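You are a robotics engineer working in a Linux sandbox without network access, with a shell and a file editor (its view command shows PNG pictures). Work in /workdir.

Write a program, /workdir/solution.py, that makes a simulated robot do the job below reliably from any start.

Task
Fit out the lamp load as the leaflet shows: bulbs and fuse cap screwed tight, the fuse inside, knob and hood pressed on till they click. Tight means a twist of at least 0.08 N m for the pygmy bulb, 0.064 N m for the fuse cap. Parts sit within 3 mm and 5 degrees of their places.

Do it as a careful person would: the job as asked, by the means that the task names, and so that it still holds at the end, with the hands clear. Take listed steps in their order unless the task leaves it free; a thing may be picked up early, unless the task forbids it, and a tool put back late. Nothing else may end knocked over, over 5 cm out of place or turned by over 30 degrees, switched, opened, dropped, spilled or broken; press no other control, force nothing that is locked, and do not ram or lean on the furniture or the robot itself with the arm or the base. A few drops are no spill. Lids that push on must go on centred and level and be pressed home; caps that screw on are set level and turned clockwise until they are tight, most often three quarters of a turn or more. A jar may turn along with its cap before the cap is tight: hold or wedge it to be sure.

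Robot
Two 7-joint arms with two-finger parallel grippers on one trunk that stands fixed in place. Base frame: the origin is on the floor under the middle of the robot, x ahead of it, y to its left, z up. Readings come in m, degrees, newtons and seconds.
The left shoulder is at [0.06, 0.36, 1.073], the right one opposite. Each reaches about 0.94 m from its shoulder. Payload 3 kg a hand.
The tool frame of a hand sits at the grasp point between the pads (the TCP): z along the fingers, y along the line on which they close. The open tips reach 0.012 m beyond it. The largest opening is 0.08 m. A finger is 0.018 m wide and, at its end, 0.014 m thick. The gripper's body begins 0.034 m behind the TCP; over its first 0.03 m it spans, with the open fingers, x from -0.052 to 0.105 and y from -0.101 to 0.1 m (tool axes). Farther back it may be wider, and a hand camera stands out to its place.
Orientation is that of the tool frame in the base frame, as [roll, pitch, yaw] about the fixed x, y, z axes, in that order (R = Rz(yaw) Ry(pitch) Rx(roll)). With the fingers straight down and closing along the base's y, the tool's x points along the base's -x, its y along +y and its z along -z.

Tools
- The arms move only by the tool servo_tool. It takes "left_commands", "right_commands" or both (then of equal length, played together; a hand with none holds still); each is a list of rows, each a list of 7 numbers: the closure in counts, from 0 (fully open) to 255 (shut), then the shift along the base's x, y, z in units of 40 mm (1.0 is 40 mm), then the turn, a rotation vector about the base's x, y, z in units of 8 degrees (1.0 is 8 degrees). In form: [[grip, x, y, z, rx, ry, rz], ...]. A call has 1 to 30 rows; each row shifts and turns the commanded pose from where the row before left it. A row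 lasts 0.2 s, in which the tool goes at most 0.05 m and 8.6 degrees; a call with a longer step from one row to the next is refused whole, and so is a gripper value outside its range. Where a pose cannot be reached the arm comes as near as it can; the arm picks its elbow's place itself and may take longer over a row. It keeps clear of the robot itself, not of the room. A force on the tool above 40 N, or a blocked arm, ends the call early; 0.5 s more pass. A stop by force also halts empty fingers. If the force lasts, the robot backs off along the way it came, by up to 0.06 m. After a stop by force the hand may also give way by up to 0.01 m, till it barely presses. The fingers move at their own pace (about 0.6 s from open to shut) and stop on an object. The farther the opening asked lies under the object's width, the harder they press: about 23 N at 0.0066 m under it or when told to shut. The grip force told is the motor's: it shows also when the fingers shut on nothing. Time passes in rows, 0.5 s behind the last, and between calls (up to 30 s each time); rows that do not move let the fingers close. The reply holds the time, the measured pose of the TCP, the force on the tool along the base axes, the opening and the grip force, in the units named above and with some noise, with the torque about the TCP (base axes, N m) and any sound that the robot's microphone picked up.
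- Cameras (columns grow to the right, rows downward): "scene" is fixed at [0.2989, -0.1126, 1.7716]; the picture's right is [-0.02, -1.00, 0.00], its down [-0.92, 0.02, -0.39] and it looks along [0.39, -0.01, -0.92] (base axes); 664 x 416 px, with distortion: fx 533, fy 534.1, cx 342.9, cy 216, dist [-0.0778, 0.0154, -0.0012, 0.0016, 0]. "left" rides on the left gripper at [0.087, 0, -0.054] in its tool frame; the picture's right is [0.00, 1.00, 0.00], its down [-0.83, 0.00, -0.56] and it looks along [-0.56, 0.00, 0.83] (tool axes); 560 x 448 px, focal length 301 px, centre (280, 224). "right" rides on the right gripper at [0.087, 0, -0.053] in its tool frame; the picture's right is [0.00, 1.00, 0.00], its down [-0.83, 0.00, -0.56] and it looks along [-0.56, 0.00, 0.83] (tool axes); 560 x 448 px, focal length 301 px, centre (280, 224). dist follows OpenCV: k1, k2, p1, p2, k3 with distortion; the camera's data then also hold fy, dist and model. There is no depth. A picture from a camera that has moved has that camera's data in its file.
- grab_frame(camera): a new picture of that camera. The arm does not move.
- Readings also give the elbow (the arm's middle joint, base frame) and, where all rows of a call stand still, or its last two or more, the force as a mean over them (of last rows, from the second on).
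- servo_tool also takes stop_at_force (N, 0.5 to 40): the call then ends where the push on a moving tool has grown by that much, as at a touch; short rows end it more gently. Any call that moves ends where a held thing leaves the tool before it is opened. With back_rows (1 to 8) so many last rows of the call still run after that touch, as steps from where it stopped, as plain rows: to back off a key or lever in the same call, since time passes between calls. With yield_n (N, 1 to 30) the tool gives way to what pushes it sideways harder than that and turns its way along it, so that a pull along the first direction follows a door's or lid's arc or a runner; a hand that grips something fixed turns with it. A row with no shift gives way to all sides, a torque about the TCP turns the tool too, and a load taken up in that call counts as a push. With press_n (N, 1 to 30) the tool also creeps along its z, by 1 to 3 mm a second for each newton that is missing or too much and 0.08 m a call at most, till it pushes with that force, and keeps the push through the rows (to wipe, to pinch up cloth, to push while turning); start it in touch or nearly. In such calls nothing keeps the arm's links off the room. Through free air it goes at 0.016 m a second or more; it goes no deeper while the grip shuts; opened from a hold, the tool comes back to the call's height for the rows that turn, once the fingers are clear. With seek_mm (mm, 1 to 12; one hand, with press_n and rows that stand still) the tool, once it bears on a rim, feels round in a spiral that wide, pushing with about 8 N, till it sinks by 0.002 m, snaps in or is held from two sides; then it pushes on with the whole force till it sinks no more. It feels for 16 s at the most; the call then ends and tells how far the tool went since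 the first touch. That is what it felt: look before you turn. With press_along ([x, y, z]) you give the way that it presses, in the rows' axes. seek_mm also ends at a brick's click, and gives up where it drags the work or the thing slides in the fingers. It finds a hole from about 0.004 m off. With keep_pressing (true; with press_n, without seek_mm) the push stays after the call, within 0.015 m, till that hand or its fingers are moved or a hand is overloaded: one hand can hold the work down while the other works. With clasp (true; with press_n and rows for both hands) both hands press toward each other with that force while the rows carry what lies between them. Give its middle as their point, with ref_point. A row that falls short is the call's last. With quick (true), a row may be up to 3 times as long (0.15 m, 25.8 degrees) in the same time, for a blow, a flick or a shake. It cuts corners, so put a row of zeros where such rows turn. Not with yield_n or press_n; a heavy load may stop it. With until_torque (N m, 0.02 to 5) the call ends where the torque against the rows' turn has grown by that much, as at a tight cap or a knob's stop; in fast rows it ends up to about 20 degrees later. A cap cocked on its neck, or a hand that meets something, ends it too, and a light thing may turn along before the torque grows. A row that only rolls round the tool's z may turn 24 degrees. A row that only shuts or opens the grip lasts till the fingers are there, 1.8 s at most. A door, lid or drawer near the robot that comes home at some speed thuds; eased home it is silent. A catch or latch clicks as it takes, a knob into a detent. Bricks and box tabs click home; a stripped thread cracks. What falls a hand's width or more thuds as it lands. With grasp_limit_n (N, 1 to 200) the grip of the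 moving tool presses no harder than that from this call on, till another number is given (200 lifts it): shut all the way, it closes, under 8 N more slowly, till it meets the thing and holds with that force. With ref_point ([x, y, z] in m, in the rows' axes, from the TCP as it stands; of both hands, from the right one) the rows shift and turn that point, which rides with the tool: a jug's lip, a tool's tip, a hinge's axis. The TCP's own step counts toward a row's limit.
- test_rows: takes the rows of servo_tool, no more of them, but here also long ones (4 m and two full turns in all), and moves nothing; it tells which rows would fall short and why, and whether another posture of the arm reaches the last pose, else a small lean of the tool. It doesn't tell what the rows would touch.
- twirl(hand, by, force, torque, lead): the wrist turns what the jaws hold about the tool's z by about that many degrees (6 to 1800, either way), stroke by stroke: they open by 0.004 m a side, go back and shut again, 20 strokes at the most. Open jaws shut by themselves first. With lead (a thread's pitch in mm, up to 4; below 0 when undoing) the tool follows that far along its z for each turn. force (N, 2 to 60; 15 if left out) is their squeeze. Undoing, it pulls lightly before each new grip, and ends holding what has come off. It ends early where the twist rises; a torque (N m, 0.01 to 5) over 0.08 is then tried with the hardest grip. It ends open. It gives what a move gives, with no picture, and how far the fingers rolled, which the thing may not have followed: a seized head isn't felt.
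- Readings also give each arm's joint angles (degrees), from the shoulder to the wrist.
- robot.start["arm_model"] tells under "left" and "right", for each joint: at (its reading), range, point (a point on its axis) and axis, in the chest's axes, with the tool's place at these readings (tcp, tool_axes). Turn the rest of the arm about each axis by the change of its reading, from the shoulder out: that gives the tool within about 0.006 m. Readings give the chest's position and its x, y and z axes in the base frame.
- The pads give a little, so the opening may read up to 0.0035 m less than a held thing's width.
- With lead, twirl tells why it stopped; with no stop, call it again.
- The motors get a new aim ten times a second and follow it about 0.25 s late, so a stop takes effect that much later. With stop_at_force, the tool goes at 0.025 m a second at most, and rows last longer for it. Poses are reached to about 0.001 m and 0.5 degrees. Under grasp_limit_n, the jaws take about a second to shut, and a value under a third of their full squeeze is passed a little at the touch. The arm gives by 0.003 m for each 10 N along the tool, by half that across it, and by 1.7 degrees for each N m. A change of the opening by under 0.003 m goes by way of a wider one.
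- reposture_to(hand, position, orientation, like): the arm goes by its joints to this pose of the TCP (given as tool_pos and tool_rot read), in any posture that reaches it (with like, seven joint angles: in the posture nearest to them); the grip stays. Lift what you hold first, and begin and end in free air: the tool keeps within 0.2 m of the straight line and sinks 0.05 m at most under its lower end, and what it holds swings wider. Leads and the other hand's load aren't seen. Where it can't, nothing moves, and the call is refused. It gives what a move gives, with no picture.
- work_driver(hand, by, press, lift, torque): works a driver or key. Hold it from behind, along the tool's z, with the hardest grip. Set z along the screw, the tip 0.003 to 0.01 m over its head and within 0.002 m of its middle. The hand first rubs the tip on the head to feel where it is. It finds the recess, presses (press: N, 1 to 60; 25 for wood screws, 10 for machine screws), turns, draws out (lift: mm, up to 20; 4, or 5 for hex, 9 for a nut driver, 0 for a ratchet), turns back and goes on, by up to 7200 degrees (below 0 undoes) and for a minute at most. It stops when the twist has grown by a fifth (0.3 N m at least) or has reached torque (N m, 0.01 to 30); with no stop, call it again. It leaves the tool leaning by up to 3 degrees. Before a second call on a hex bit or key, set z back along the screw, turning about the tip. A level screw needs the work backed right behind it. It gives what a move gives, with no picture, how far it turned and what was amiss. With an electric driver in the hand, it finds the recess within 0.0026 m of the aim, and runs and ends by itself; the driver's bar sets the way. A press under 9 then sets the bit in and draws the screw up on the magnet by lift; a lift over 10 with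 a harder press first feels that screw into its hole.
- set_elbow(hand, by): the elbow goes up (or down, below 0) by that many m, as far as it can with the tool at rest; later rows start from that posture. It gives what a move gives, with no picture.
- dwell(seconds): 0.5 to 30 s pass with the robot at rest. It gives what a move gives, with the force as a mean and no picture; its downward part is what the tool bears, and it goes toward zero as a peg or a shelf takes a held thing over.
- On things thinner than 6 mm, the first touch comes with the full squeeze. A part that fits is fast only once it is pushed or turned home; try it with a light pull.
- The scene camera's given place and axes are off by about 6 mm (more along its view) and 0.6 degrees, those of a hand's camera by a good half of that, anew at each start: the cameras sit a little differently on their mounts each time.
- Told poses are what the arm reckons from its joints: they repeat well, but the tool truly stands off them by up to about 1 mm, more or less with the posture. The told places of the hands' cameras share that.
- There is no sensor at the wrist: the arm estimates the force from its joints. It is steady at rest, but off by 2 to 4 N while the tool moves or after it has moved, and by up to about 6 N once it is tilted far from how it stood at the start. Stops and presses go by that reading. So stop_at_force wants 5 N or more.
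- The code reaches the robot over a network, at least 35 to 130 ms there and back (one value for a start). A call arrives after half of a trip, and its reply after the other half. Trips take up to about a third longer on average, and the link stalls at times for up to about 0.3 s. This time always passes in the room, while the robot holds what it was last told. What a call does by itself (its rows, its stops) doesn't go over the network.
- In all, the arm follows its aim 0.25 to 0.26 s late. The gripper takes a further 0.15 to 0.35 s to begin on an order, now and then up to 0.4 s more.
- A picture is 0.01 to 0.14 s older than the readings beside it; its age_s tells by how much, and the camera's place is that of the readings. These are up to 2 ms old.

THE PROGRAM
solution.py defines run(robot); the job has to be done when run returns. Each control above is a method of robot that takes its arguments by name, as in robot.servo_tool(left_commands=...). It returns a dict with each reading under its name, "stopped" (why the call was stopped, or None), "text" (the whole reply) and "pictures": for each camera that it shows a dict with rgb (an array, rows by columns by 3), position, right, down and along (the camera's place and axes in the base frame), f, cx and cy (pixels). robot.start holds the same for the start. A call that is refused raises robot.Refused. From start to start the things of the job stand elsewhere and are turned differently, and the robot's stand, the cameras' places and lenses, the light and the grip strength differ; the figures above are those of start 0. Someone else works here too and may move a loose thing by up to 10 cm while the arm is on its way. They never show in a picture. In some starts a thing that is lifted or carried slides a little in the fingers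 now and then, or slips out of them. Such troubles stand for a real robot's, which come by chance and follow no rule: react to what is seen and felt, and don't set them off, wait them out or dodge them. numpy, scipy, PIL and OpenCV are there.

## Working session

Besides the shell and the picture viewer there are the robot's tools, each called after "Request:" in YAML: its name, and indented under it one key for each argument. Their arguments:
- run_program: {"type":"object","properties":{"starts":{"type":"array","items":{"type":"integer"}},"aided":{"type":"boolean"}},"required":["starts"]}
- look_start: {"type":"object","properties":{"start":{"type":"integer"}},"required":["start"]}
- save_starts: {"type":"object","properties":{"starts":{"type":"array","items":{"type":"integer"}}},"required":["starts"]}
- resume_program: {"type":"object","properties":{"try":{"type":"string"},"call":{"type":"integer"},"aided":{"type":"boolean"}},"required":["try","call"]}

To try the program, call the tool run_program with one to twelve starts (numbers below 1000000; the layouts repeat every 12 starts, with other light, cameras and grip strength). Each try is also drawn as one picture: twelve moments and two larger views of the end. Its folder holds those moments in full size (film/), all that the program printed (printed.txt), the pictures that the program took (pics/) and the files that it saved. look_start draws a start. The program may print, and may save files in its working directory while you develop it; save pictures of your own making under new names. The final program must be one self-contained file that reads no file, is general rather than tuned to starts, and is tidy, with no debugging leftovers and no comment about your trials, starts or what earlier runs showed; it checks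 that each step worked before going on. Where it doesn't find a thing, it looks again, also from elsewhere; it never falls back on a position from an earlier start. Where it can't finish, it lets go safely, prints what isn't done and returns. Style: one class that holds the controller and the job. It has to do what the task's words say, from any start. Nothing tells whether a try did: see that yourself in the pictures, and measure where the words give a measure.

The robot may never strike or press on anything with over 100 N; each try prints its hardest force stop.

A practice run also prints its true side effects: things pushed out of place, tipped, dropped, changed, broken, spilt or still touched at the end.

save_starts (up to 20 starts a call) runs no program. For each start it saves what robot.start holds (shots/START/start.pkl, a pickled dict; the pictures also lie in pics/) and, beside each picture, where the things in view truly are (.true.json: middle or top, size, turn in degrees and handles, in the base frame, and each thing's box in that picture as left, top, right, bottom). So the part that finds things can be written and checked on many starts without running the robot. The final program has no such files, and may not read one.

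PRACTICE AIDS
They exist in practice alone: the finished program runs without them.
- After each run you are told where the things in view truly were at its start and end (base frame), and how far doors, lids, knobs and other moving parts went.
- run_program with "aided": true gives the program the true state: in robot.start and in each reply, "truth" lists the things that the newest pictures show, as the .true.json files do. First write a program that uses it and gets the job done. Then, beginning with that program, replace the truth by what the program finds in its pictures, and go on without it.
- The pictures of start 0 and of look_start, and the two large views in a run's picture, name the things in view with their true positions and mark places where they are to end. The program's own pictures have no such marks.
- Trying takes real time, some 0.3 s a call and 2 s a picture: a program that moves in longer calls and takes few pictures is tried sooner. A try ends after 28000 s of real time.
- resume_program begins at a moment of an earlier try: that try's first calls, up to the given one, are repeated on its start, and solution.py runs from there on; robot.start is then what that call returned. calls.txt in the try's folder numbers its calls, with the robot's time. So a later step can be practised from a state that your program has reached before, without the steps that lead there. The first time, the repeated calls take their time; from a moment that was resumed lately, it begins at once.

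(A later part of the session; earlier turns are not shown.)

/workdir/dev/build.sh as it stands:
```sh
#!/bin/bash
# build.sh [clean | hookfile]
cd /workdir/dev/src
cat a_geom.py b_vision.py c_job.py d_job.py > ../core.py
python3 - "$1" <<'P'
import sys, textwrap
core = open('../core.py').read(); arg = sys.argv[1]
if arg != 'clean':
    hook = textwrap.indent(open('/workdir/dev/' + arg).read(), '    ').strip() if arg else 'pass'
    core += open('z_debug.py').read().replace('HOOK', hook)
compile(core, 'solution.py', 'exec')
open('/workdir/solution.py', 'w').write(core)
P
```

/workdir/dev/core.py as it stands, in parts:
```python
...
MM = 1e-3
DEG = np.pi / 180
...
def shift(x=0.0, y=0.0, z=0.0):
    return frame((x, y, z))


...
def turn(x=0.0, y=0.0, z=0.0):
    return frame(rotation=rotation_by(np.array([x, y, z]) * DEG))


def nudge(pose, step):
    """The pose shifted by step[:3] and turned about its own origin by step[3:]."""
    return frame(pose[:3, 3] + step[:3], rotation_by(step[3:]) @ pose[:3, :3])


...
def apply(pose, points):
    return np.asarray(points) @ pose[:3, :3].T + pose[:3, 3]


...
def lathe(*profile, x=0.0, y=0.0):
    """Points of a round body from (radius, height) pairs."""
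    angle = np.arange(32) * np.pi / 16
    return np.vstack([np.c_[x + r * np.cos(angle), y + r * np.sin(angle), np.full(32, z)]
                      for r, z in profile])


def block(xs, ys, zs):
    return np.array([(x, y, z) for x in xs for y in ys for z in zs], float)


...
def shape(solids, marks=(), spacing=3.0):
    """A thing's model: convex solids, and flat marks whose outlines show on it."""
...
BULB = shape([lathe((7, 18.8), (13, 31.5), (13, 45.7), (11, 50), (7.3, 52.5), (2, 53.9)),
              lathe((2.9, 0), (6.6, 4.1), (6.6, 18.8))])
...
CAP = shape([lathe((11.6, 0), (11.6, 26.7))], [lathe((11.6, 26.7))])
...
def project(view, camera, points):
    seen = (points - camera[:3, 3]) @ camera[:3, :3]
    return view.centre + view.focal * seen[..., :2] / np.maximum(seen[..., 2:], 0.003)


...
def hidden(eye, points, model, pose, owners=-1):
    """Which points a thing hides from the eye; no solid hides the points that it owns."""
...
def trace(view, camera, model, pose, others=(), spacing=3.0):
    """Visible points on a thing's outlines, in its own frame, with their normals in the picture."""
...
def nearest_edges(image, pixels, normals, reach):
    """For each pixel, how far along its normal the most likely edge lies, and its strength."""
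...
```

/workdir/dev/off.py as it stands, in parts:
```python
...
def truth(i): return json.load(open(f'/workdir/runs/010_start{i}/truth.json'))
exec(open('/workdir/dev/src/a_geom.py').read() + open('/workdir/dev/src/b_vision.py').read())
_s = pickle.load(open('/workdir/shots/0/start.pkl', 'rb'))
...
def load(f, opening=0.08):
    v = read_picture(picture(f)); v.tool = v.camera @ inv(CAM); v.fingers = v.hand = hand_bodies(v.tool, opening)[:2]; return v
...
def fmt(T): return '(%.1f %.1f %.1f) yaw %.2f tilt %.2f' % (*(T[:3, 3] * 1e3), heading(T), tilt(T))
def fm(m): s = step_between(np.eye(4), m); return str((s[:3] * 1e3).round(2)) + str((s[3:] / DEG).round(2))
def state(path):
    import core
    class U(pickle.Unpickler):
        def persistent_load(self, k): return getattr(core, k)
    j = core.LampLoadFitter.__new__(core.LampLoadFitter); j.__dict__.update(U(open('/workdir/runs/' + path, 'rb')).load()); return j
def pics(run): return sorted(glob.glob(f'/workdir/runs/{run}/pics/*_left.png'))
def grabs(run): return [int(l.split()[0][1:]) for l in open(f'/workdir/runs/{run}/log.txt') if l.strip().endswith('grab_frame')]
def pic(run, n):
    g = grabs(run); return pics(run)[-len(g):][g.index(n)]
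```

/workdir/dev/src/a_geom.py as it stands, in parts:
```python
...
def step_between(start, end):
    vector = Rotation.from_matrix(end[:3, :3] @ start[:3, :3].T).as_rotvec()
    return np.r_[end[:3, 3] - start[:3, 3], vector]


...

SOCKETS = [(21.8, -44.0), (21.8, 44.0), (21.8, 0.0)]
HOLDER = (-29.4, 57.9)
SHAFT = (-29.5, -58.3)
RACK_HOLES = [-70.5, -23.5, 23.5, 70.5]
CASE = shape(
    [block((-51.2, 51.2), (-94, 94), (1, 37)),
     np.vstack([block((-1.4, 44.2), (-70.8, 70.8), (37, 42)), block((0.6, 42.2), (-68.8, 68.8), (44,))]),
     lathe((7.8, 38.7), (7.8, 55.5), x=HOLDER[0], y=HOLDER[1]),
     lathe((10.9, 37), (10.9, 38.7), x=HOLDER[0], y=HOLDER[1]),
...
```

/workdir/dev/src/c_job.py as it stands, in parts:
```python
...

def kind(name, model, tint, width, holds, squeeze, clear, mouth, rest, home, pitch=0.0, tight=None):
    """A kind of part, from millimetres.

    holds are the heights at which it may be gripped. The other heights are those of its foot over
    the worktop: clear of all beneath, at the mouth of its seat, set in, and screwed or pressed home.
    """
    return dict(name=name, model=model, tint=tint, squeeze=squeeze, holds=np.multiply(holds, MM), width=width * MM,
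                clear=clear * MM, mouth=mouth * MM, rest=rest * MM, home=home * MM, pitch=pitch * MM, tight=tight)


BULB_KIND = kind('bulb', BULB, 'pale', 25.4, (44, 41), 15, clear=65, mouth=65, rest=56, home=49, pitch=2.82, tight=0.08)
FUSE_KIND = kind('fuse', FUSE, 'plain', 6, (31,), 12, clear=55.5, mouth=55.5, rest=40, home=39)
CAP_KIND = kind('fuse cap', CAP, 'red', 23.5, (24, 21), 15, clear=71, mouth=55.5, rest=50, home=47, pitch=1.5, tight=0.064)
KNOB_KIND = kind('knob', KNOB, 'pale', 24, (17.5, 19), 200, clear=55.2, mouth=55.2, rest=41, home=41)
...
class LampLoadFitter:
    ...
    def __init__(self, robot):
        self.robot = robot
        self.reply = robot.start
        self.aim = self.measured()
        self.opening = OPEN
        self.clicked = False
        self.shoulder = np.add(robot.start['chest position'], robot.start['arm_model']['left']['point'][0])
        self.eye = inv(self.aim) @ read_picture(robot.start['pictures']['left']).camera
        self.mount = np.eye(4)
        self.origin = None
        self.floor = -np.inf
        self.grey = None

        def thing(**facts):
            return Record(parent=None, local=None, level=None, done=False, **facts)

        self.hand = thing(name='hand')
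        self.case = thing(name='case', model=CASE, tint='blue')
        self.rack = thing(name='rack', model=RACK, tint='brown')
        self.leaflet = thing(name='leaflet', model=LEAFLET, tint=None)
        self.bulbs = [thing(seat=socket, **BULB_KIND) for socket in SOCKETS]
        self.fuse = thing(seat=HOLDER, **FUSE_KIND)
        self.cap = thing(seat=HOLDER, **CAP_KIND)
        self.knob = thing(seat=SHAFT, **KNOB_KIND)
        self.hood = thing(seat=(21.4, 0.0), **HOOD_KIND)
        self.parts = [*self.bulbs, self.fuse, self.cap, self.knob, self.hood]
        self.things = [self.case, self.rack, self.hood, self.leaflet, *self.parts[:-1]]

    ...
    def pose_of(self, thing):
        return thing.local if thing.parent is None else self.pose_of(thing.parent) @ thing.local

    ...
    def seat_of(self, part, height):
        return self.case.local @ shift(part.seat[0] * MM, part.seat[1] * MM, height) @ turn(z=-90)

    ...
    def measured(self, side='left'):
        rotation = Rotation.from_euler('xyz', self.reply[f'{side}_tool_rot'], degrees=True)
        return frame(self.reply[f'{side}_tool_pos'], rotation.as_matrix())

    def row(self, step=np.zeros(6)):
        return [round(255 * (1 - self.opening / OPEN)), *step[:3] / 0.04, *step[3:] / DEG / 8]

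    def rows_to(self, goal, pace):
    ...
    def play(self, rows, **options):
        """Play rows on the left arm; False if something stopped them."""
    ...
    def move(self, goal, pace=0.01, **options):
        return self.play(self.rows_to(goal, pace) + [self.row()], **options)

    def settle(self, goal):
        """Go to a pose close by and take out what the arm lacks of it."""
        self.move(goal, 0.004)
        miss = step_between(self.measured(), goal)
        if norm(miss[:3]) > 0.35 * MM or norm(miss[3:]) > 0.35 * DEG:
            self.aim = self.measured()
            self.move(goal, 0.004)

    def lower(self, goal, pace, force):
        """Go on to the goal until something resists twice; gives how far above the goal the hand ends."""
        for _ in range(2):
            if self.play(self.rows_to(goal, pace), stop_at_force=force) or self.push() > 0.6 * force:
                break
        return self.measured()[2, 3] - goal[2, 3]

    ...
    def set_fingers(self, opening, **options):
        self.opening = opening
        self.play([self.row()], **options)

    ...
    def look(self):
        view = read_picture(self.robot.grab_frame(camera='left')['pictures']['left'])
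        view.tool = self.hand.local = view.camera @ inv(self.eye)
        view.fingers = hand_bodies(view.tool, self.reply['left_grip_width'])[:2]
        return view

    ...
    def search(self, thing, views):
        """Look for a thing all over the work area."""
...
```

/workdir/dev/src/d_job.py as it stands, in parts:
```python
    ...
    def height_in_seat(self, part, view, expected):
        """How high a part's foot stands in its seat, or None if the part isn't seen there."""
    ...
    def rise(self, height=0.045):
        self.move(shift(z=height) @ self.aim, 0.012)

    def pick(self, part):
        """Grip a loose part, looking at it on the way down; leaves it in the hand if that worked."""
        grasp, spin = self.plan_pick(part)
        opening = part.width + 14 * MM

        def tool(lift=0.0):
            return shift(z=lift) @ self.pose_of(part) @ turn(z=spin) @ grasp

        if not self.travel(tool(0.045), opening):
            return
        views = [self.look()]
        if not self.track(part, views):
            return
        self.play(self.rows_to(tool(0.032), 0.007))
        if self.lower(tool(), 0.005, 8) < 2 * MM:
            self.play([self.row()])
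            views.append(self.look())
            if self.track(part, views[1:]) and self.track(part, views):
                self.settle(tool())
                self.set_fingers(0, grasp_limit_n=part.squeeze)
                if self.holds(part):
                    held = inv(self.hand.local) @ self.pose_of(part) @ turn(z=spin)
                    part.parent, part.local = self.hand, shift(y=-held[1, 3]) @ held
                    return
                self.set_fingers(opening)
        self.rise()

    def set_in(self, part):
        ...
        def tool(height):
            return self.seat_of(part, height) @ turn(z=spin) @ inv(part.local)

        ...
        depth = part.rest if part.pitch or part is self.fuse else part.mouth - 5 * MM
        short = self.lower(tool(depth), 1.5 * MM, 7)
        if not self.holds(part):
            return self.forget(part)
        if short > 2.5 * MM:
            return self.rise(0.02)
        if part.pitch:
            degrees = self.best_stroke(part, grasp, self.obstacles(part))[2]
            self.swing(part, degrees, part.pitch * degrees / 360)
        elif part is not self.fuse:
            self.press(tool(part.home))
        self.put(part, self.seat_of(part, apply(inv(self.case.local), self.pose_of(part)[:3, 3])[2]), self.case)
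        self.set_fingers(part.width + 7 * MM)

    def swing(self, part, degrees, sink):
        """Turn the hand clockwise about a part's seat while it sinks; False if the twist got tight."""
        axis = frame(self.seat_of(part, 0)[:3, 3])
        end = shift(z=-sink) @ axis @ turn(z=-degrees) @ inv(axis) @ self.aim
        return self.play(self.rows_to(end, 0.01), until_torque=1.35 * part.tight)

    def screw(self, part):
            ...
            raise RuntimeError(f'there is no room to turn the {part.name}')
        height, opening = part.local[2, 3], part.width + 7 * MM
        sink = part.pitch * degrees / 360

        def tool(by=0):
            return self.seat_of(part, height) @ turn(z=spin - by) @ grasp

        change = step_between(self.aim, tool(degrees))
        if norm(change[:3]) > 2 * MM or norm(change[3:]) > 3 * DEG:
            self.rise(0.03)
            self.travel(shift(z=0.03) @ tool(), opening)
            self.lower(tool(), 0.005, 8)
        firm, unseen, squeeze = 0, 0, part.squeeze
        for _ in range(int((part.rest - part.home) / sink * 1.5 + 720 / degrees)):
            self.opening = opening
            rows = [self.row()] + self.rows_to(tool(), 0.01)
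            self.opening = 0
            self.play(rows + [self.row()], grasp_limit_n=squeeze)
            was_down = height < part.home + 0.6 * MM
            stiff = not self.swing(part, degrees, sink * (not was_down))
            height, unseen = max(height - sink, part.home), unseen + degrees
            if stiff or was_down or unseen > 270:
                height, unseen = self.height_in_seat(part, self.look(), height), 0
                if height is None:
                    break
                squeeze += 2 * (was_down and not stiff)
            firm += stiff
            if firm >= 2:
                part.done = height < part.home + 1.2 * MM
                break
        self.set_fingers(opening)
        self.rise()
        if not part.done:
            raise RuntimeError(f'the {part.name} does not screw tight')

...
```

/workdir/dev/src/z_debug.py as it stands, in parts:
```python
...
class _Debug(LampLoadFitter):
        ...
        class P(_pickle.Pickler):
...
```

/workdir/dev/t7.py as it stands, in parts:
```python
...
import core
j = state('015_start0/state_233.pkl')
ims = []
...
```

View /tmp/o.png

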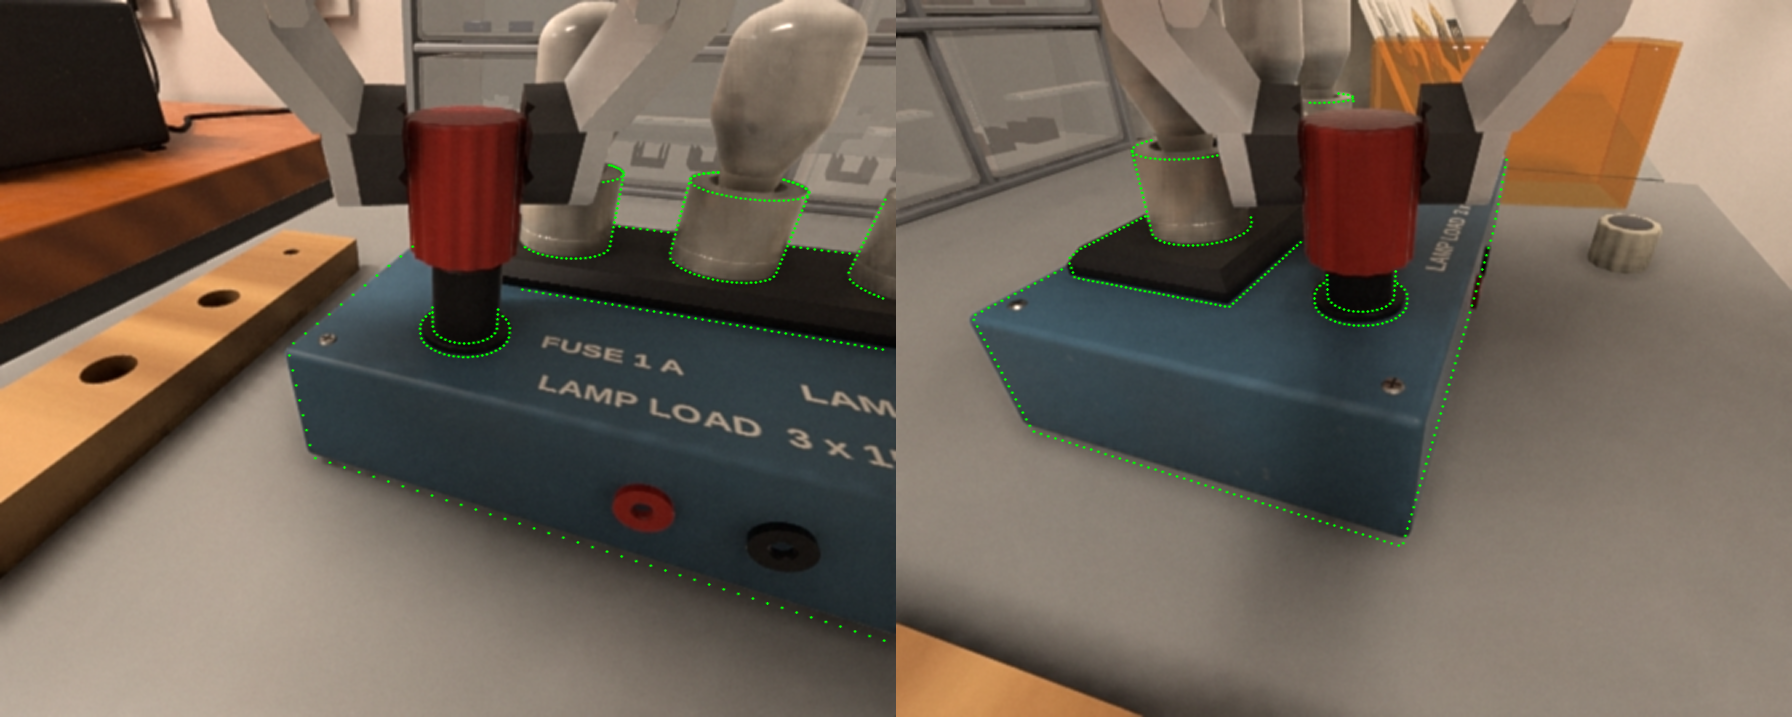

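```bash
cd /workdir/dev; cat > t8.py <<'P'
from off import *
import re
j = state('015_start0/state_233.pkl')
run = '015_start0'
lines = open(f'/workdir/runs/{run}/log.txt').read().split('\n')
items = []; w = 0.08; stage = ''
for k, l in enumerate(lines):
    if l.startswith('>>'): stage = l
    m = re.search(r' w([\d.]+) ', l)
    if m: w = float(m.group(1)) * MM
    if l.strip().endswith('grab_frame') and 'hood' not in stage:
        n = int(l.split()[0][1:])
        for q in lines[k + 1:k + 3]:
            m = re.search(r'track case -> True .*?\(([\d.]+) ([\d.]+) ([\d.]+)\) h([-\d.]+)', q)
            if m:
                items.append((n, w, shift(*[float(x) * MM for x in m.groups()[:3]]) @ turn(z=float(m.group(4))))); break
items = [i for i in items if i[0] < 292]
print(len(items))
views = [load(pic(run, n), w) for n, w, _ in items]
poses = [p for _, _, p in items]
names = 'hx hy z0 z1 r px0 px1 py pz1 pz2 pc sr sx sy sz hxx hyy hr hz nr nz shx shy'.split()
th0 = np.array([51.2, 94, 1, 37, 2, -1.4, 44.2, 70.8, 42, 44, 2, 13.55, 21.8, 44, 65, -29.4, 57.9, 7.8, 55.5, 10.9, 38.7, -29.5, -58.3])
dirs = np.array([d for d in product((-1, 0, 1), repeat=3) if any(d)], float); dirs /= norm(dirs, axis=1, keepdims=True)
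def pieces(th):
    p = Record(**dict(zip(names, th)))
    box = (block((-p.hx + p.r, p.hx - p.r), (-p.hy + p.r, p.hy - p.r), (p.z0 + p.r, p.z1 - p.r))[:, None] + p.r * dirs).reshape(-1, 3)
    S = [(p.sx, -p.sy), (p.sx, p.sy), (p.sx, 0)]
    return ([box, np.vstack([block((p.px0, p.px1), (-p.py, p.py), (p.z1, p.pz1)), block((p.px0 + p.pc, p.px1 - p.pc), (-p.py + p.pc, p.py - p.pc), (p.pz2,))]),
             lathe((p.hr, p.nz), (p.hr, p.hz), x=p.hxx, y=p.hyy), lathe((p.nr, p.z1), (p.nr, p.nz), x=p.hxx, y=p.hyy),
             lathe((2.9, 41), (2.9, 54.2), (2.3, 55.2), x=p.shx, y=p.shy), lathe((5.25, p.z1), (5.25, 41), x=p.shx, y=p.shy)]
            + [lathe((p.sr, p.pz2), (p.sr, p.sz), x=x, y=y) for x, y in S], [lathe((p.sr, p.sz), x=x, y=y) for x, y in S])
th = th0.copy(); mount = j.mount; N = len(th)
for it, reach in enumerate((5, 4, 3, 2, 2)):
    model = shape(*pieces(th), spacing=50); M = []
    for vi, (v, pose) in enumerate(zip(views, poses)):
        cam = v.camera @ mount
        for k, piece in enumerate(model.outlines):
            one = Record(outlines=[np.zeros((0, 3))] * 0 + [piece], planes=[], bounds=[])
            pts, nn = trace(v, cam, one, pose, v.fingers + [(BULB, j.pose_of(b)) for b in j.bulbs] + ([(CAP, j.seat_of(j.cap, .05))] if items[vi][0] > 216 else []))
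            if not len(pts): continue
            ok = ~hidden(cam[:3, 3], apply(pose, pts), model, pose, np.full(len(pts), k)); pts, nn = pts[ok], nn[ok]
            if not len(pts): continue
            px = project(v, cam, apply(pose, pts)); o, st = nearest_edges(v.image, px, nn, reach)
            wt = np.clip((st - 2 * v.grain - 1) / 6, 0, 1) / (0.3 + 0.15 * MM * v.focal / norm(apply(pose, pts) - cam[:3, 3], axis=1))
            M.append((vi, k, nn, ((px + o[:, None] * nn) * nn).sum(1), wt))
    def res(x):
        a, b = pieces(th + x[:N]); P = a + b; mt = mount @ nudge(np.eye(4), x[N:N + 6] * np.repeat([MM, DEG], 3)); dp = x[N + 6:].reshape(-1, 4)
        ps = [nudge(p, np.r_[d[:3] * MM, 0, 0, d[3] * DEG]) for p, d in zip(poses, dp)]
        r = [((project(views[vi], views[vi].camera @ mt, apply(ps[vi], P[k] * MM)) @ nn.T).max(0) - f) * wt for vi, k, nn, f, wt in M]
        return np.concatenate(r), ps, mt
    x0 = np.zeros(N + 6 + 4 * len(views)); r0 = res(x0)[0]
    J = np.zeros((len(r0), len(x0))); rows = np.concatenate([np.full(len(m[2]), m[0]) for m in M])
    for k in range(N + 6):
        d = x0.copy(); d[k] = .02; J[:, k] = (res(d)[0] - r0) / .02
    for k in range(4):
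        d = x0.copy(); d[N + 6 + k::4] = .02; J[np.arange(len(r0)), N + 6 + 4 * rows + k] = (res(d)[0] - r0) / .02
    pri = np.r_[np.full(N, 1.), np.full(3, 30.), np.full(3, 100.), np.tile([8, 8, 30, 10], len(views))]
    pri[names.index('z1')] = 100
    x = x0
    for _ in range(6):
        W = 1 / (1 + ((r0 + J @ x) / (reach / 2)) ** 2)
        x = -np.linalg.solve((J.T * W) @ J + np.diag(pri ** 2), (J.T * W) @ r0)
    r, poses, mount = res(x); th = th + x[:N]
    print(it, np.mean(np.abs(r0) < 1).round(3), np.mean(np.abs(r) < 1).round(3), ' '.join('%s=%.1f' % a for a in zip(names, th)))
print(fm(j.mount), fm(mount))
for i, p in list(zip(items, poses))[::2]: print(i[0], fmt(p)[:32], '|', fmt(i[2])[:32])
P
time python3 t8.py
```

```text
43
0 0.637 0.759 hx=51.6 hy=94.2 z0=2.3 z1=37.0 r=0.2 px0=-1.1 px1=44.6 py=70.6 pz1=41.0 pz2=44.1 pc=2.7 sr=13.5 sx=21.8 sy=44.0 sz=65.2 hxx=-29.3 hyy=57.9 hr=7.8 hz=55.9 nr=10.9 nz=38.7 shx=-29.2 shy=-58.1
1 0.799 0.802 hx=51.7 hy=94.2 z0=2.5 z1=37.0 r=0.1 px0=-0.9 px1=44.9 py=70.5 pz1=40.9 pz2=44.1 pc=2.6 sr=13.5 sx=22.0 sy=44.0 sz=65.2 hxx=-29.0 hyy=57.9 hr=7.8 hz=56.0 nr=10.9 nz=38.8 shx=-29.0 shy=-58.0
2 0.831 0.828 hx=51.7 hy=94.1 z0=2.4 z1=36.9 r=0.2 px0=-0.9 px1=45.0 py=70.5 pz1=40.7 pz2=44.1 pc=2.6 sr=13.5 sx=22.1 sy=44.0 sz=65.2 hxx=-28.9 hyy=57.9 hr=7.8 hz=55.9 nr=10.9 nz=38.8 shx=-28.9 shy=-57.9
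3 0.852 0.857 hx=51.6 hy=94.1 z0=2.5 z1=36.9 r=0.4 px0=-0.9 px1=45.1 py=70.5 pz1=40.7 pz2=44.0 pc=2.7 sr=13.5 sx=22.1 sy=44.0 sz=65.1 hxx=-28.9 hyy=57.9 hr=7.8 hz=55.9 nr=10.9 nz=38.8 shx=-28.9 shy=-57.9
4 0.857 0.859 hx=51.6 hy=94.1 z0=2.6 z1=36.9 r=0.4 px0=-0.9 px1=45.1 py=70.5 pz1=40.6 pz2=44.0 pc=2.7 sr=13.5 sx=22.1 sy=43.9 sz=65.1 hxx=-28.9 hyy=57.9 hr=7.8 hz=55.9 nr=10.9 nz=38.7 shx=-28.9 shy=-57.9
[ 3.83 -2.48 -0.67][-0.06 -0.19  0.62] [ 3.91 -2.6  -0.53][-0.1  -0.18  0.57]
37 (795.3 59.9 739.3) yaw 0.21 tilt | (795.5 60.0 739.6) yaw 0.20 tilt
51 (795.3 59.5 739.0) yaw -0.04 til | (795.5 59.6 739.3) yaw -0.00 til
57 (795.2 59.9 739.0) yaw -0.07 til | (795.5 59.9 739.2) yaw -0.20 til
72 (795.5 60.2 739.1) yaw 0.11 tilt | (795.8 60.1 739.2) yaw -0.20 til
78 (795.5 60.1 739.1) yaw 0.04 tilt | (795.8 60.0 739.2) yaw -0.20 til
96 (795.6 60.2 739.3) yaw -0.21 til | (796.0 59.6 739.2) yaw -0.20 til
106 (796.1 60.6 739.1) yaw -0.39 til | (796.4 60.5 739.2) yaw -0.50 til
113 (796.4 60.3 739.2) yaw -0.80 til | (796.7 60.1 739.2) yaw -0.40 til
126 (796.0 60.3 739.4) yaw -0.37 til | (796.3 60.3 739.3) yaw -0.50 til
156 (795.9 60.0 739.5) yaw -0.39 til | (796.1 60.0 739.6) yaw -0.60 til
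172 (795.6 60.0 739.3) yaw -0.49 til | (796.0 59.9 739.2) yaw -0.60 til
179 (796.1 59.9 739.3) yaw -0.77 til | (796.4 59.7 739.3) yaw -0.60 til
193 (795.7 60.2 739.5) yaw -0.62 til | (796.0 59.9 739.4) yaw -0.60 til
199 (795.7 60.1 739.5) yaw -0.67 til | (795.9 59.8 739.4) yaw -0.60 til
207 (795.8 60.5 739.2) yaw -0.80 til | (796.1 60.3 739.2) yaw -0.60 til
221 (796.6 60.4 739.2) yaw -0.90 til | (797.0 60.2 739.3) yaw -0.90 til
227 (796.4 60.4 739.2) yaw -0.92 til | (796.9 60.1 739.2) yaw -1.10 til
250 (796.8 59.0 739.3) yaw -0.69 til | (797.5 57.7 739.2) yaw -0.80 til
258 (796.8 59.8 739.2) yaw -1.08 til | (797.4 59.5 739.1) yaw -1.40 til
273 (795.4 59.7 739.2) yaw -0.56 til | (795.7 59.7 739.4) yaw -1.10 til
279 (795.3 59.8 739.3) yaw -0.60 til | (795.5 59.8 739.5) yaw -1.10 til
290 (795.4 59.7 739.4) yaw -0.72 til | (795.4 59.6 739.6) yaw -1.00 til
real	0m10.276s
user	0m11.102s
sys	0m0.659s
```

```bash
cd /workdir/dev; python3 - <<'P'
p='src/a_geom.py'; s=open(p).read()
s=s.replace("SOCKETS = [(21.8, -44.0), (21.8, 44.0), (21.8, 0.0)]","SOCKETS = [(22, -44), (22, 44), (22, 0)]").replace("HOLDER = (-29.4, 57.9)","HOLDER = (-29, 58)").replace("SHAFT = (-29.5, -58.3)","SHAFT = (-29, -58)")
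s=s.replace("block((-51.2, 51.2), (-94, 94), (1, 37))","block((-51.6, 51.6), (-94, 94), (2.6, 37))")
s=s.replace("block((-1.4, 44.2), (-70.8, 70.8), (37, 42)), block((0.6, 42.2), (-68.8, 68.8), (44,))","block((-1, 45), (-70.5, 70.5), (37, 40.6)), block((1.7, 42.3), (-67.8, 67.8), (44,))")
s=s.replace("(7.8, 55.5), x=HOLDER","(7.8, 55.9), x=HOLDER").replace("13.55","13.5")
open(p,'w').write(s)
p='src/c_job.py'; s=open(p).read()
s=s.replace("seat=(21.4, 0.0)","seat=SOCKETS[2]").replace("55.5","55.9")
a=s.index("    def settle("); b=s.index("    def lower(")
s=s[:a]+'''    def settle(self, goal):
        """Go to a pose close by and take out most of what the arm lacks of it."""
        self.move(goal, 0.004)
        for _ in range(2):
            miss = step_between(self.measured(), goal)
            if norm(miss[:2]) < 0.5 * MM and abs(miss[2]) < MM and norm(miss[3:]) < 0.7 * DEG:
                break
            self.aim = nudge(self.aim, -0.5 * miss)
            self.move(goal, 0.004)

'''+s[b:]
open(p,'w').write(s)
p='src/d_job.py'; s=open(p).read()
s=s.replace('''    def swing(self, part, degrees, sink):
        """Turn the hand clockwise about a part's seat while it sinks; False if the twist got tight."""''','''    def swing(self, part, degrees, sink, **options):
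        """Turn the hand clockwise about a part's seat while it sinks; False if it was stopped."""''').replace("0.01), until_torque=1.35 * part.tight)","0.01), **options)")
s=s.replace("self.swing(part, degrees, part.pitch * degrees / 360)","self.swing(part, degrees, part.pitch * degrees / 360, until_torque=part.twist)")
s=s.replace("if norm(change[:3]) > 2 * MM or norm(change[3:]) > 3 * DEG:","if norm(change[:3]) > 2 * MM or norm(change[3:5]) > 4 * DEG or abs(change[5]) > 9 * DEG:")
a=s.index("        firm, unseen, squeeze"); b=s.index("        self.set_fingers(opening)\n        self.rise()\n        if not part.done")
s=s[:a]+"""        firm, unseen, squeeze = 0, 0, part.squeeze
        for _ in range(int((part.rest - part.home) / sink * 1.5 + 720 / degrees)):
            self.opening = opening
            rows = [self.row()] + self.rows_to(tool(), 0.01)
            self.opening = 0
            self.play(rows + [self.row()], grasp_limit_n=squeeze)
            if firm == 2:
                # A stop by torque swings the hand back a little, so the last stroke slips on unstopped.
                self.swing(part, min(degrees, 60), 0)
                part.done = height < part.home + 1.2 * MM
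                break
            was_down = height < part.home + 0.6 * MM
            stiff = not self.swing(part, degrees, sink * (not was_down), until_torque=part.twist)
            firm, height, unseen = firm + stiff, max(height - sink, part.home), unseen + degrees
            if stiff or was_down or unseen > 270:
                height, unseen = self.height_in_seat(part, self.look(), height), 0
                if height is None:
                    break
                squeeze += 2 * (was_down and not stiff)
"""+s[b:]
open(p,'w').write(s)
p='src/c_job.py'; s=open(p).read()
s=s.replace("pitch=0.0, tight=None","pitch=0.0, twist=None").replace("tight=tight","twist=twist").replace("tight=0.08)","twist=0.11)").replace("tight=0.064)","twist=0.09)").replace("rest=50, home=47,","rest=50.5, home=47.5,")
open(p,'w').write(s)
P
./build.sh; cat > lg.sh <<'P'
#!/bin/bash
# brief log of a run
grep "^>>\|False\|None\|heard\|search\|END\|LOST\|stop" /workdir/runs/$1/log.txt | grep -v "stop_at_force': [0-9]*} [^\[]*$" | sed 's/stopped in row/stop/; s/(left hand): the //' | cut -c1-${2:-170}
P
chmod +x lg.sh
```

```text
(no output)
```

Request:
run_program:
  starts: [1,2,3,4]
  aided: true

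```text
start 1: the program ran to its end; ended at 616 s after 385 calls; force stops 0; side effects: none; picture: runs/016_start1/film.png
truly, at the start (base frame, m): slim fuse middle [0.876, 0.194, 0.76], turned -97.0 degrees; pygmy bulb middle [0.736, 0.211, 0.771], turned -97.0 degrees; pygmy bulb middle [0.782, 0.205, 0.771], turned -97.0 degrees; pygmy bulb middle [0.829, 0.2, 0.771], turned -97.0 degrees; fuse cap middle [0.697, 0.14, 0.753], turned -66.0 degrees; cream knob middle [0.697, 0.068, 0.749], turned -98.0 degrees; amber hood middle [0.741, -0.094, 0.78], turned 5.0 degrees; soldering iron middle [0.66, 0.5, 0.802], turned 0.0 degrees; iron cord middle [0.658, 0.429, 0.767]; iron rest middle [0.671, 0.5, 0.789], turned -90.0 degrees; leaflet middle [0.899, -0.383, 0.873], turned -90.0 degrees
truly, at the end (base frame, m): slim fuse middle [0.719, 0.124, 0.743], turned 102.0 degrees; pygmy bulb middle [0.815, 0.012, 0.816], turned 112.0 degrees; pygmy bulb middle [0.819, 0.1, 0.816], turned 121.0 degrees; pygmy bulb middle [0.817, 0.056, 0.816], turned 73.0 degrees; fuse cap middle [0.696, 0.14, 0.753], turned -67.0 degrees; cream knob middle [0.697, 0.068, 0.749], turned -98.0 degrees; amber hood middle [0.741, -0.094, 0.78], turned 5.0 degrees; iron cord middle [0.658, 0.429, 0.767]; bulb rack middle [0.805, 0.202, 0.748], turned -97.0 degrees; lamp load case middle [0.795, 0.057, 0.772], turned -92.0 degrees; iron rest middle [0.671, 0.5, 0.789], turned -90.0 degrees
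truly, parts that move: top drawer unit drawer slides from 0 (shut) to 485 (open) mm: 0 at the start, 0 to 0 on the way, 0 at the end; temperature dial turns from 0 (shut) to 240 (open) degrees: 0 at the start, 0 to 0 on the way, 0 at the end; bottom left parts cabinet drawer slides from 0 (shut) to 125 (open) mm: 0 at the start, 0 to 0 on the way, 0 at the end
Stopped: the fuse could not be fitted. Not done: fuse, fuse cap, knob, hood
t 616 wall 1016 calls 385

start 2: the program ran to its end; ended at 206 s after 91 calls; force stops 0; side effects: none; picture: runs/016_start2/film.png
truly, at the start (base frame, m): slim fuse middle [0.868, 0.239, 0.76], turned -84.0 degrees; pygmy bulb middle [0.728, 0.226, 0.771], turned -84.0 degrees; pygmy bulb middle [0.774, 0.23, 0.771], turned -84.0 degrees; pygmy bulb middle [0.821, 0.235, 0.771], turned -84.0 degrees; fuse cap middle [0.706, 0.172, 0.753], turned -79.0 degrees; cream knob middle [0.661, 0.031, 0.749], turned -114.0 degrees; amber hood middle [0.77, -0.112, 0.78], turned -3.0 degrees; soldering iron middle [0.66, 0.5, 0.802], turned 0.0 degrees; iron cord middle [0.658, 0.429, 0.767]; iron rest middle [0.671, 0.5, 0.789], turned -90.0 degrees; bulb rack middle [0.797, 0.233, 0.748], turned -84.0 degrees; brass wool middle [0.7, 0.6, 0.783], slid to -0.0 (shut 0.0, open 0.012); temperature dial middle [0.836, 0.499, 0.79], turned to 0.0 degrees (shut 0.0, open 240.0); brass wool pot middle [0.7, 0.6, 0.775], turned -90.0 degrees; solder reel middle [0.8, 0.6, 0.771], turned -65.0 degrees; soldering station middle [0.92, 0.5, 0.807], turned -102.0 degrees
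truly, at the end (base frame, m): slim fuse middle [0.868, 0.239, 0.76], turned -84.0 degrees; pygmy bulb middle [0.817, 0.015, 0.816], turned 127.0 degrees; pygmy bulb middle [0.817, 0.103, 0.82], turned -35.0 degrees; pygmy bulb middle [0.821, 0.235, 0.771], turned -84.0 degrees; fuse cap middle [0.706, 0.172, 0.753], turned -79.0 degrees; cream knob middle [0.661, 0.031, 0.749], turned -114.0 degrees; amber hood middle [0.77, -0.112, 0.78], turned -3.0 degrees; iron cord middle [0.658, 0.429, 0.767]; bulb rack middle [0.797, 0.233, 0.748], turned -84.0 degrees; soldering iron middle [0.66, 0.5, 0.802], turned 0.0 degrees; lamp load case middle [0.795, 0.059, 0.772], turned -90.0 degrees; iron rest middle [0.671, 0.5, 0.789], turned -90.0 degrees
truly, parts that move: brass wool slides from 0 (shut) to 12 (open) mm: -0 at the start, -0 to -0 on the way, -0 at the end; temperature dial turns from 0 (shut) to 240 (open) degrees: 0 at the start, 0 to 0 on the way, 0 at the end; top drawer unit drawer slides from 0 (shut) to 485 (open) mm: 0 at the start, 0 to 0 on the way, 0 at the end
Stopped: the bulb does not screw tight. Not done: bulb, bulb, fuse, fuse cap, knob, hood
t 206 wall 338 calls 91

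start 3: the program ran to its end; ended at 474 s after 205 calls; force stops 0; side effects: none; picture: runs/016_start3/film.png
truly, at the start (base frame, m): slim fuse middle [0.902, 0.216, 0.76], turned -86.0 degrees; pygmy bulb middle [0.761, 0.205, 0.771], turned -86.0 degrees; pygmy bulb middle [0.808, 0.209, 0.771], turned -86.0 degrees; pygmy bulb middle [0.855, 0.212, 0.771], turned -86.0 degrees; fuse cap middle [0.705, 0.007, 0.753], turned -110.0 degrees; cream knob middle [0.683, 0.064, 0.749], turned -86.0 degrees; amber hood middle [0.762, -0.101, 0.78], turned 6.0 degrees; soldering iron middle [0.66, 0.5, 0.802], turned 0.0 degrees; iron cord middle [0.658, 0.429, 0.767]; iron rest middle [0.671, 0.5, 0.789], turned -90.0 degrees; leaflet middle [0.867, -0.382, 0.873], turned -91.0 degrees; bulb rack middle [0.831, 0.211, 0.748], turned -86.0 degrees; temperature dial middle [0.836, 0.499, 0.79], turned to 0.0 degrees (shut 0.0, open 240.0); brass wool middle [0.7, 0.6, 0.783], slid to -0.0 (shut 0.0, open 0.012); brass wool pot middle [0.7, 0.6, 0.775], turned -90.0 degrees; lamp load case middle [0.795, 0.06, 0.772], turned -90.0 degrees
truly, at the end (base frame, m): slim fuse middle [0.902, 0.216, 0.76], turned -86.0 degrees; pygmy bulb middle [0.816, 0.014, 0.816], turned 123.0 degrees; pygmy bulb middle [0.819, 0.102, 0.816], turned 132.0 degrees; pygmy bulb middle [0.817, 0.058, 0.816], turned 82.0 degrees; fuse cap middle [0.705, 0.007, 0.753], turned -110.0 degrees; cream knob middle [0.683, 0.064, 0.749], turned -86.0 degrees; amber hood middle [0.762, -0.101, 0.78], turned 6.0 degrees; iron cord middle [0.658, 0.429, 0.767]; lamp load case middle [0.795, 0.059, 0.772], turned -92.0 degrees; bulb rack middle [0.831, 0.211, 0.748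], turned -86.0 degrees
truly, parts that move: temperature dial turns from 0 (shut) to 240 (open) degrees: 0 at the start, 0 to 0 on the way, 0 at the end; brass wool slides from 0 (shut) to 12 (open) mm: -0 at the start, -0 to -0 on the way, -0 at the end; soldering station switch slides from 0 (shut) to 10 (open) mm: 0 at the start, 0 to 0 on the way, 0 at the end; top drawer unit drawer slides from 0 (shut) to 485 (open) mm: 0 at the start, 0 to 0 on the way, 0 at the end; middle middle parts cabinet drawer slides from 0 (shut) to 125 (open) mm: 0 at the start, 0 to 0 on the way, 0 at the end; top middle parts cabinet drawer slides from 0 (shut) to 125 (open) mm: 0 at the start, 0 to 0 on the way, 0 at the end; bottom left parts cabinet drawer slides from 0 (shut) to 125 (open) mm: 0 at the start, 0 to 0 on the way, 0 at the end; middle left parts cabinet drawer slides from 0 (shut) to 125 (open) mm: 0 at the start, 0 to 0 on the way, 0 at the end
Stopped: the fuse cannot be gripped where it is. Not done: fuse, fuse cap, knob, hood
t 474 wall 728 calls 205

start 4: the program ran to its end; ended at 109 s after 46 calls; force stops 0; side effects: none; picture: runs/016_start4/film.png
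truly, at the start (base frame, m): slim fuse middle [0.821, 0.202, 0.76], turned -102.0 degrees; pygmy bulb middle [0.683, 0.23, 0.771], turned -102.0 degrees; pygmy bulb middle [0.729, 0.221, 0.771], turned -102.0 degrees; pygmy bulb middle [0.775, 0.211, 0.771], turned -102.0 degrees; fuse cap middle [0.659, 0.093, 0.753], turned -112.0 degrees; cream knob middle [0.671, 0.003, 0.749], turned -82.0 degrees; amber hood middle [0.762, -0.106, 0.78], turned -9.0 degrees; soldering iron middle [0.66, 0.5, 0.802], turned 0.0 degrees; iron cord middle [0.658, 0.429, 0.767]; iron rest middle [0.671, 0.5, 0.789], turned -90.0 degrees; bulb rack middle [0.752, 0.216, 0.748], turned -102.0 degrees; brass wool middle [0.7, 0.6, 0.783], slid to -0.0 (shut 0.0, open 0.012); temperature dial middle [0.836, 0.499, 0.79], turned to 0.0 degrees (shut 0.0, open 240.0); brass wool pot middle [0.7, 0.6, 0.775], turned -90.0 degrees; soldering station switch middle [0.855, 0.553, 0.798], slid to 0.0 (shut 0.0, open 0.01); solder reel middle [0.8, 0.6, 0.771], turned -65.0 degrees
truly, at the end (base frame, m): pygmy bulb middle [0.817, 0.016, 0.82], turned -154.0 degrees; pygmy bulb middle [0.729, 0.221, 0.771], turned -102.0 degrees; pygmy bulb middle [0.775, 0.211, 0.771], turned -102.0 degrees; fuse cap middle [0.659, 0.093, 0.753], turned -112.0 degrees; cream knob middle [0.671, 0.003, 0.749], turned -82.0 degrees; amber hood middle [0.762, -0.106, 0.78], turned -9.0 degrees; bulb rack middle [0.752, 0.216, 0.748], turned -102.0 degrees; iron cord middle [0.658, 0.429, 0.767]; soldering iron middle [0.66, 0.5, 0.802], turned 0.0 degrees; lamp load case middle [0.795, 0.06, 0.772], turned -90.0 degrees; iron rest middle [0.671, 0.5, 0.789], turned -90.0 degrees
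truly, parts that move: brass wool slides from 0 (shut) to 12 (open) mm: -0 at the start, -0 to -0 on the way, -0 at the end; temperature dial turns from 0 (shut) to 240 (open) degrees: 0 at the start, 0 to 0 on the way, 0 at the end; soldering station switch slides from 0 (shut) to 10 (open) mm: 0 at the start, 0 to 0 on the way, 0 at the end; top drawer unit drawer slides from 0 (shut) to 485 (open) mm: 0 at the start, 0 to 0 on the way, 0 at the end; top middle parts cabinet drawer slides from 0 (shut) to 125 (open) mm: 0 at the start, 0 to 0 on the way, 0 at the end; middle middle parts cabinet drawer slides from 0 (shut) to 125 (open) mm: 0 at the start, 0 to 0 on the way, 0 at the end
Stopped: the bulb does not screw tight. Not done: bulb, bulb, bulb, fuse, fuse cap, knob, hood
t 109 wall 183 calls 46
```

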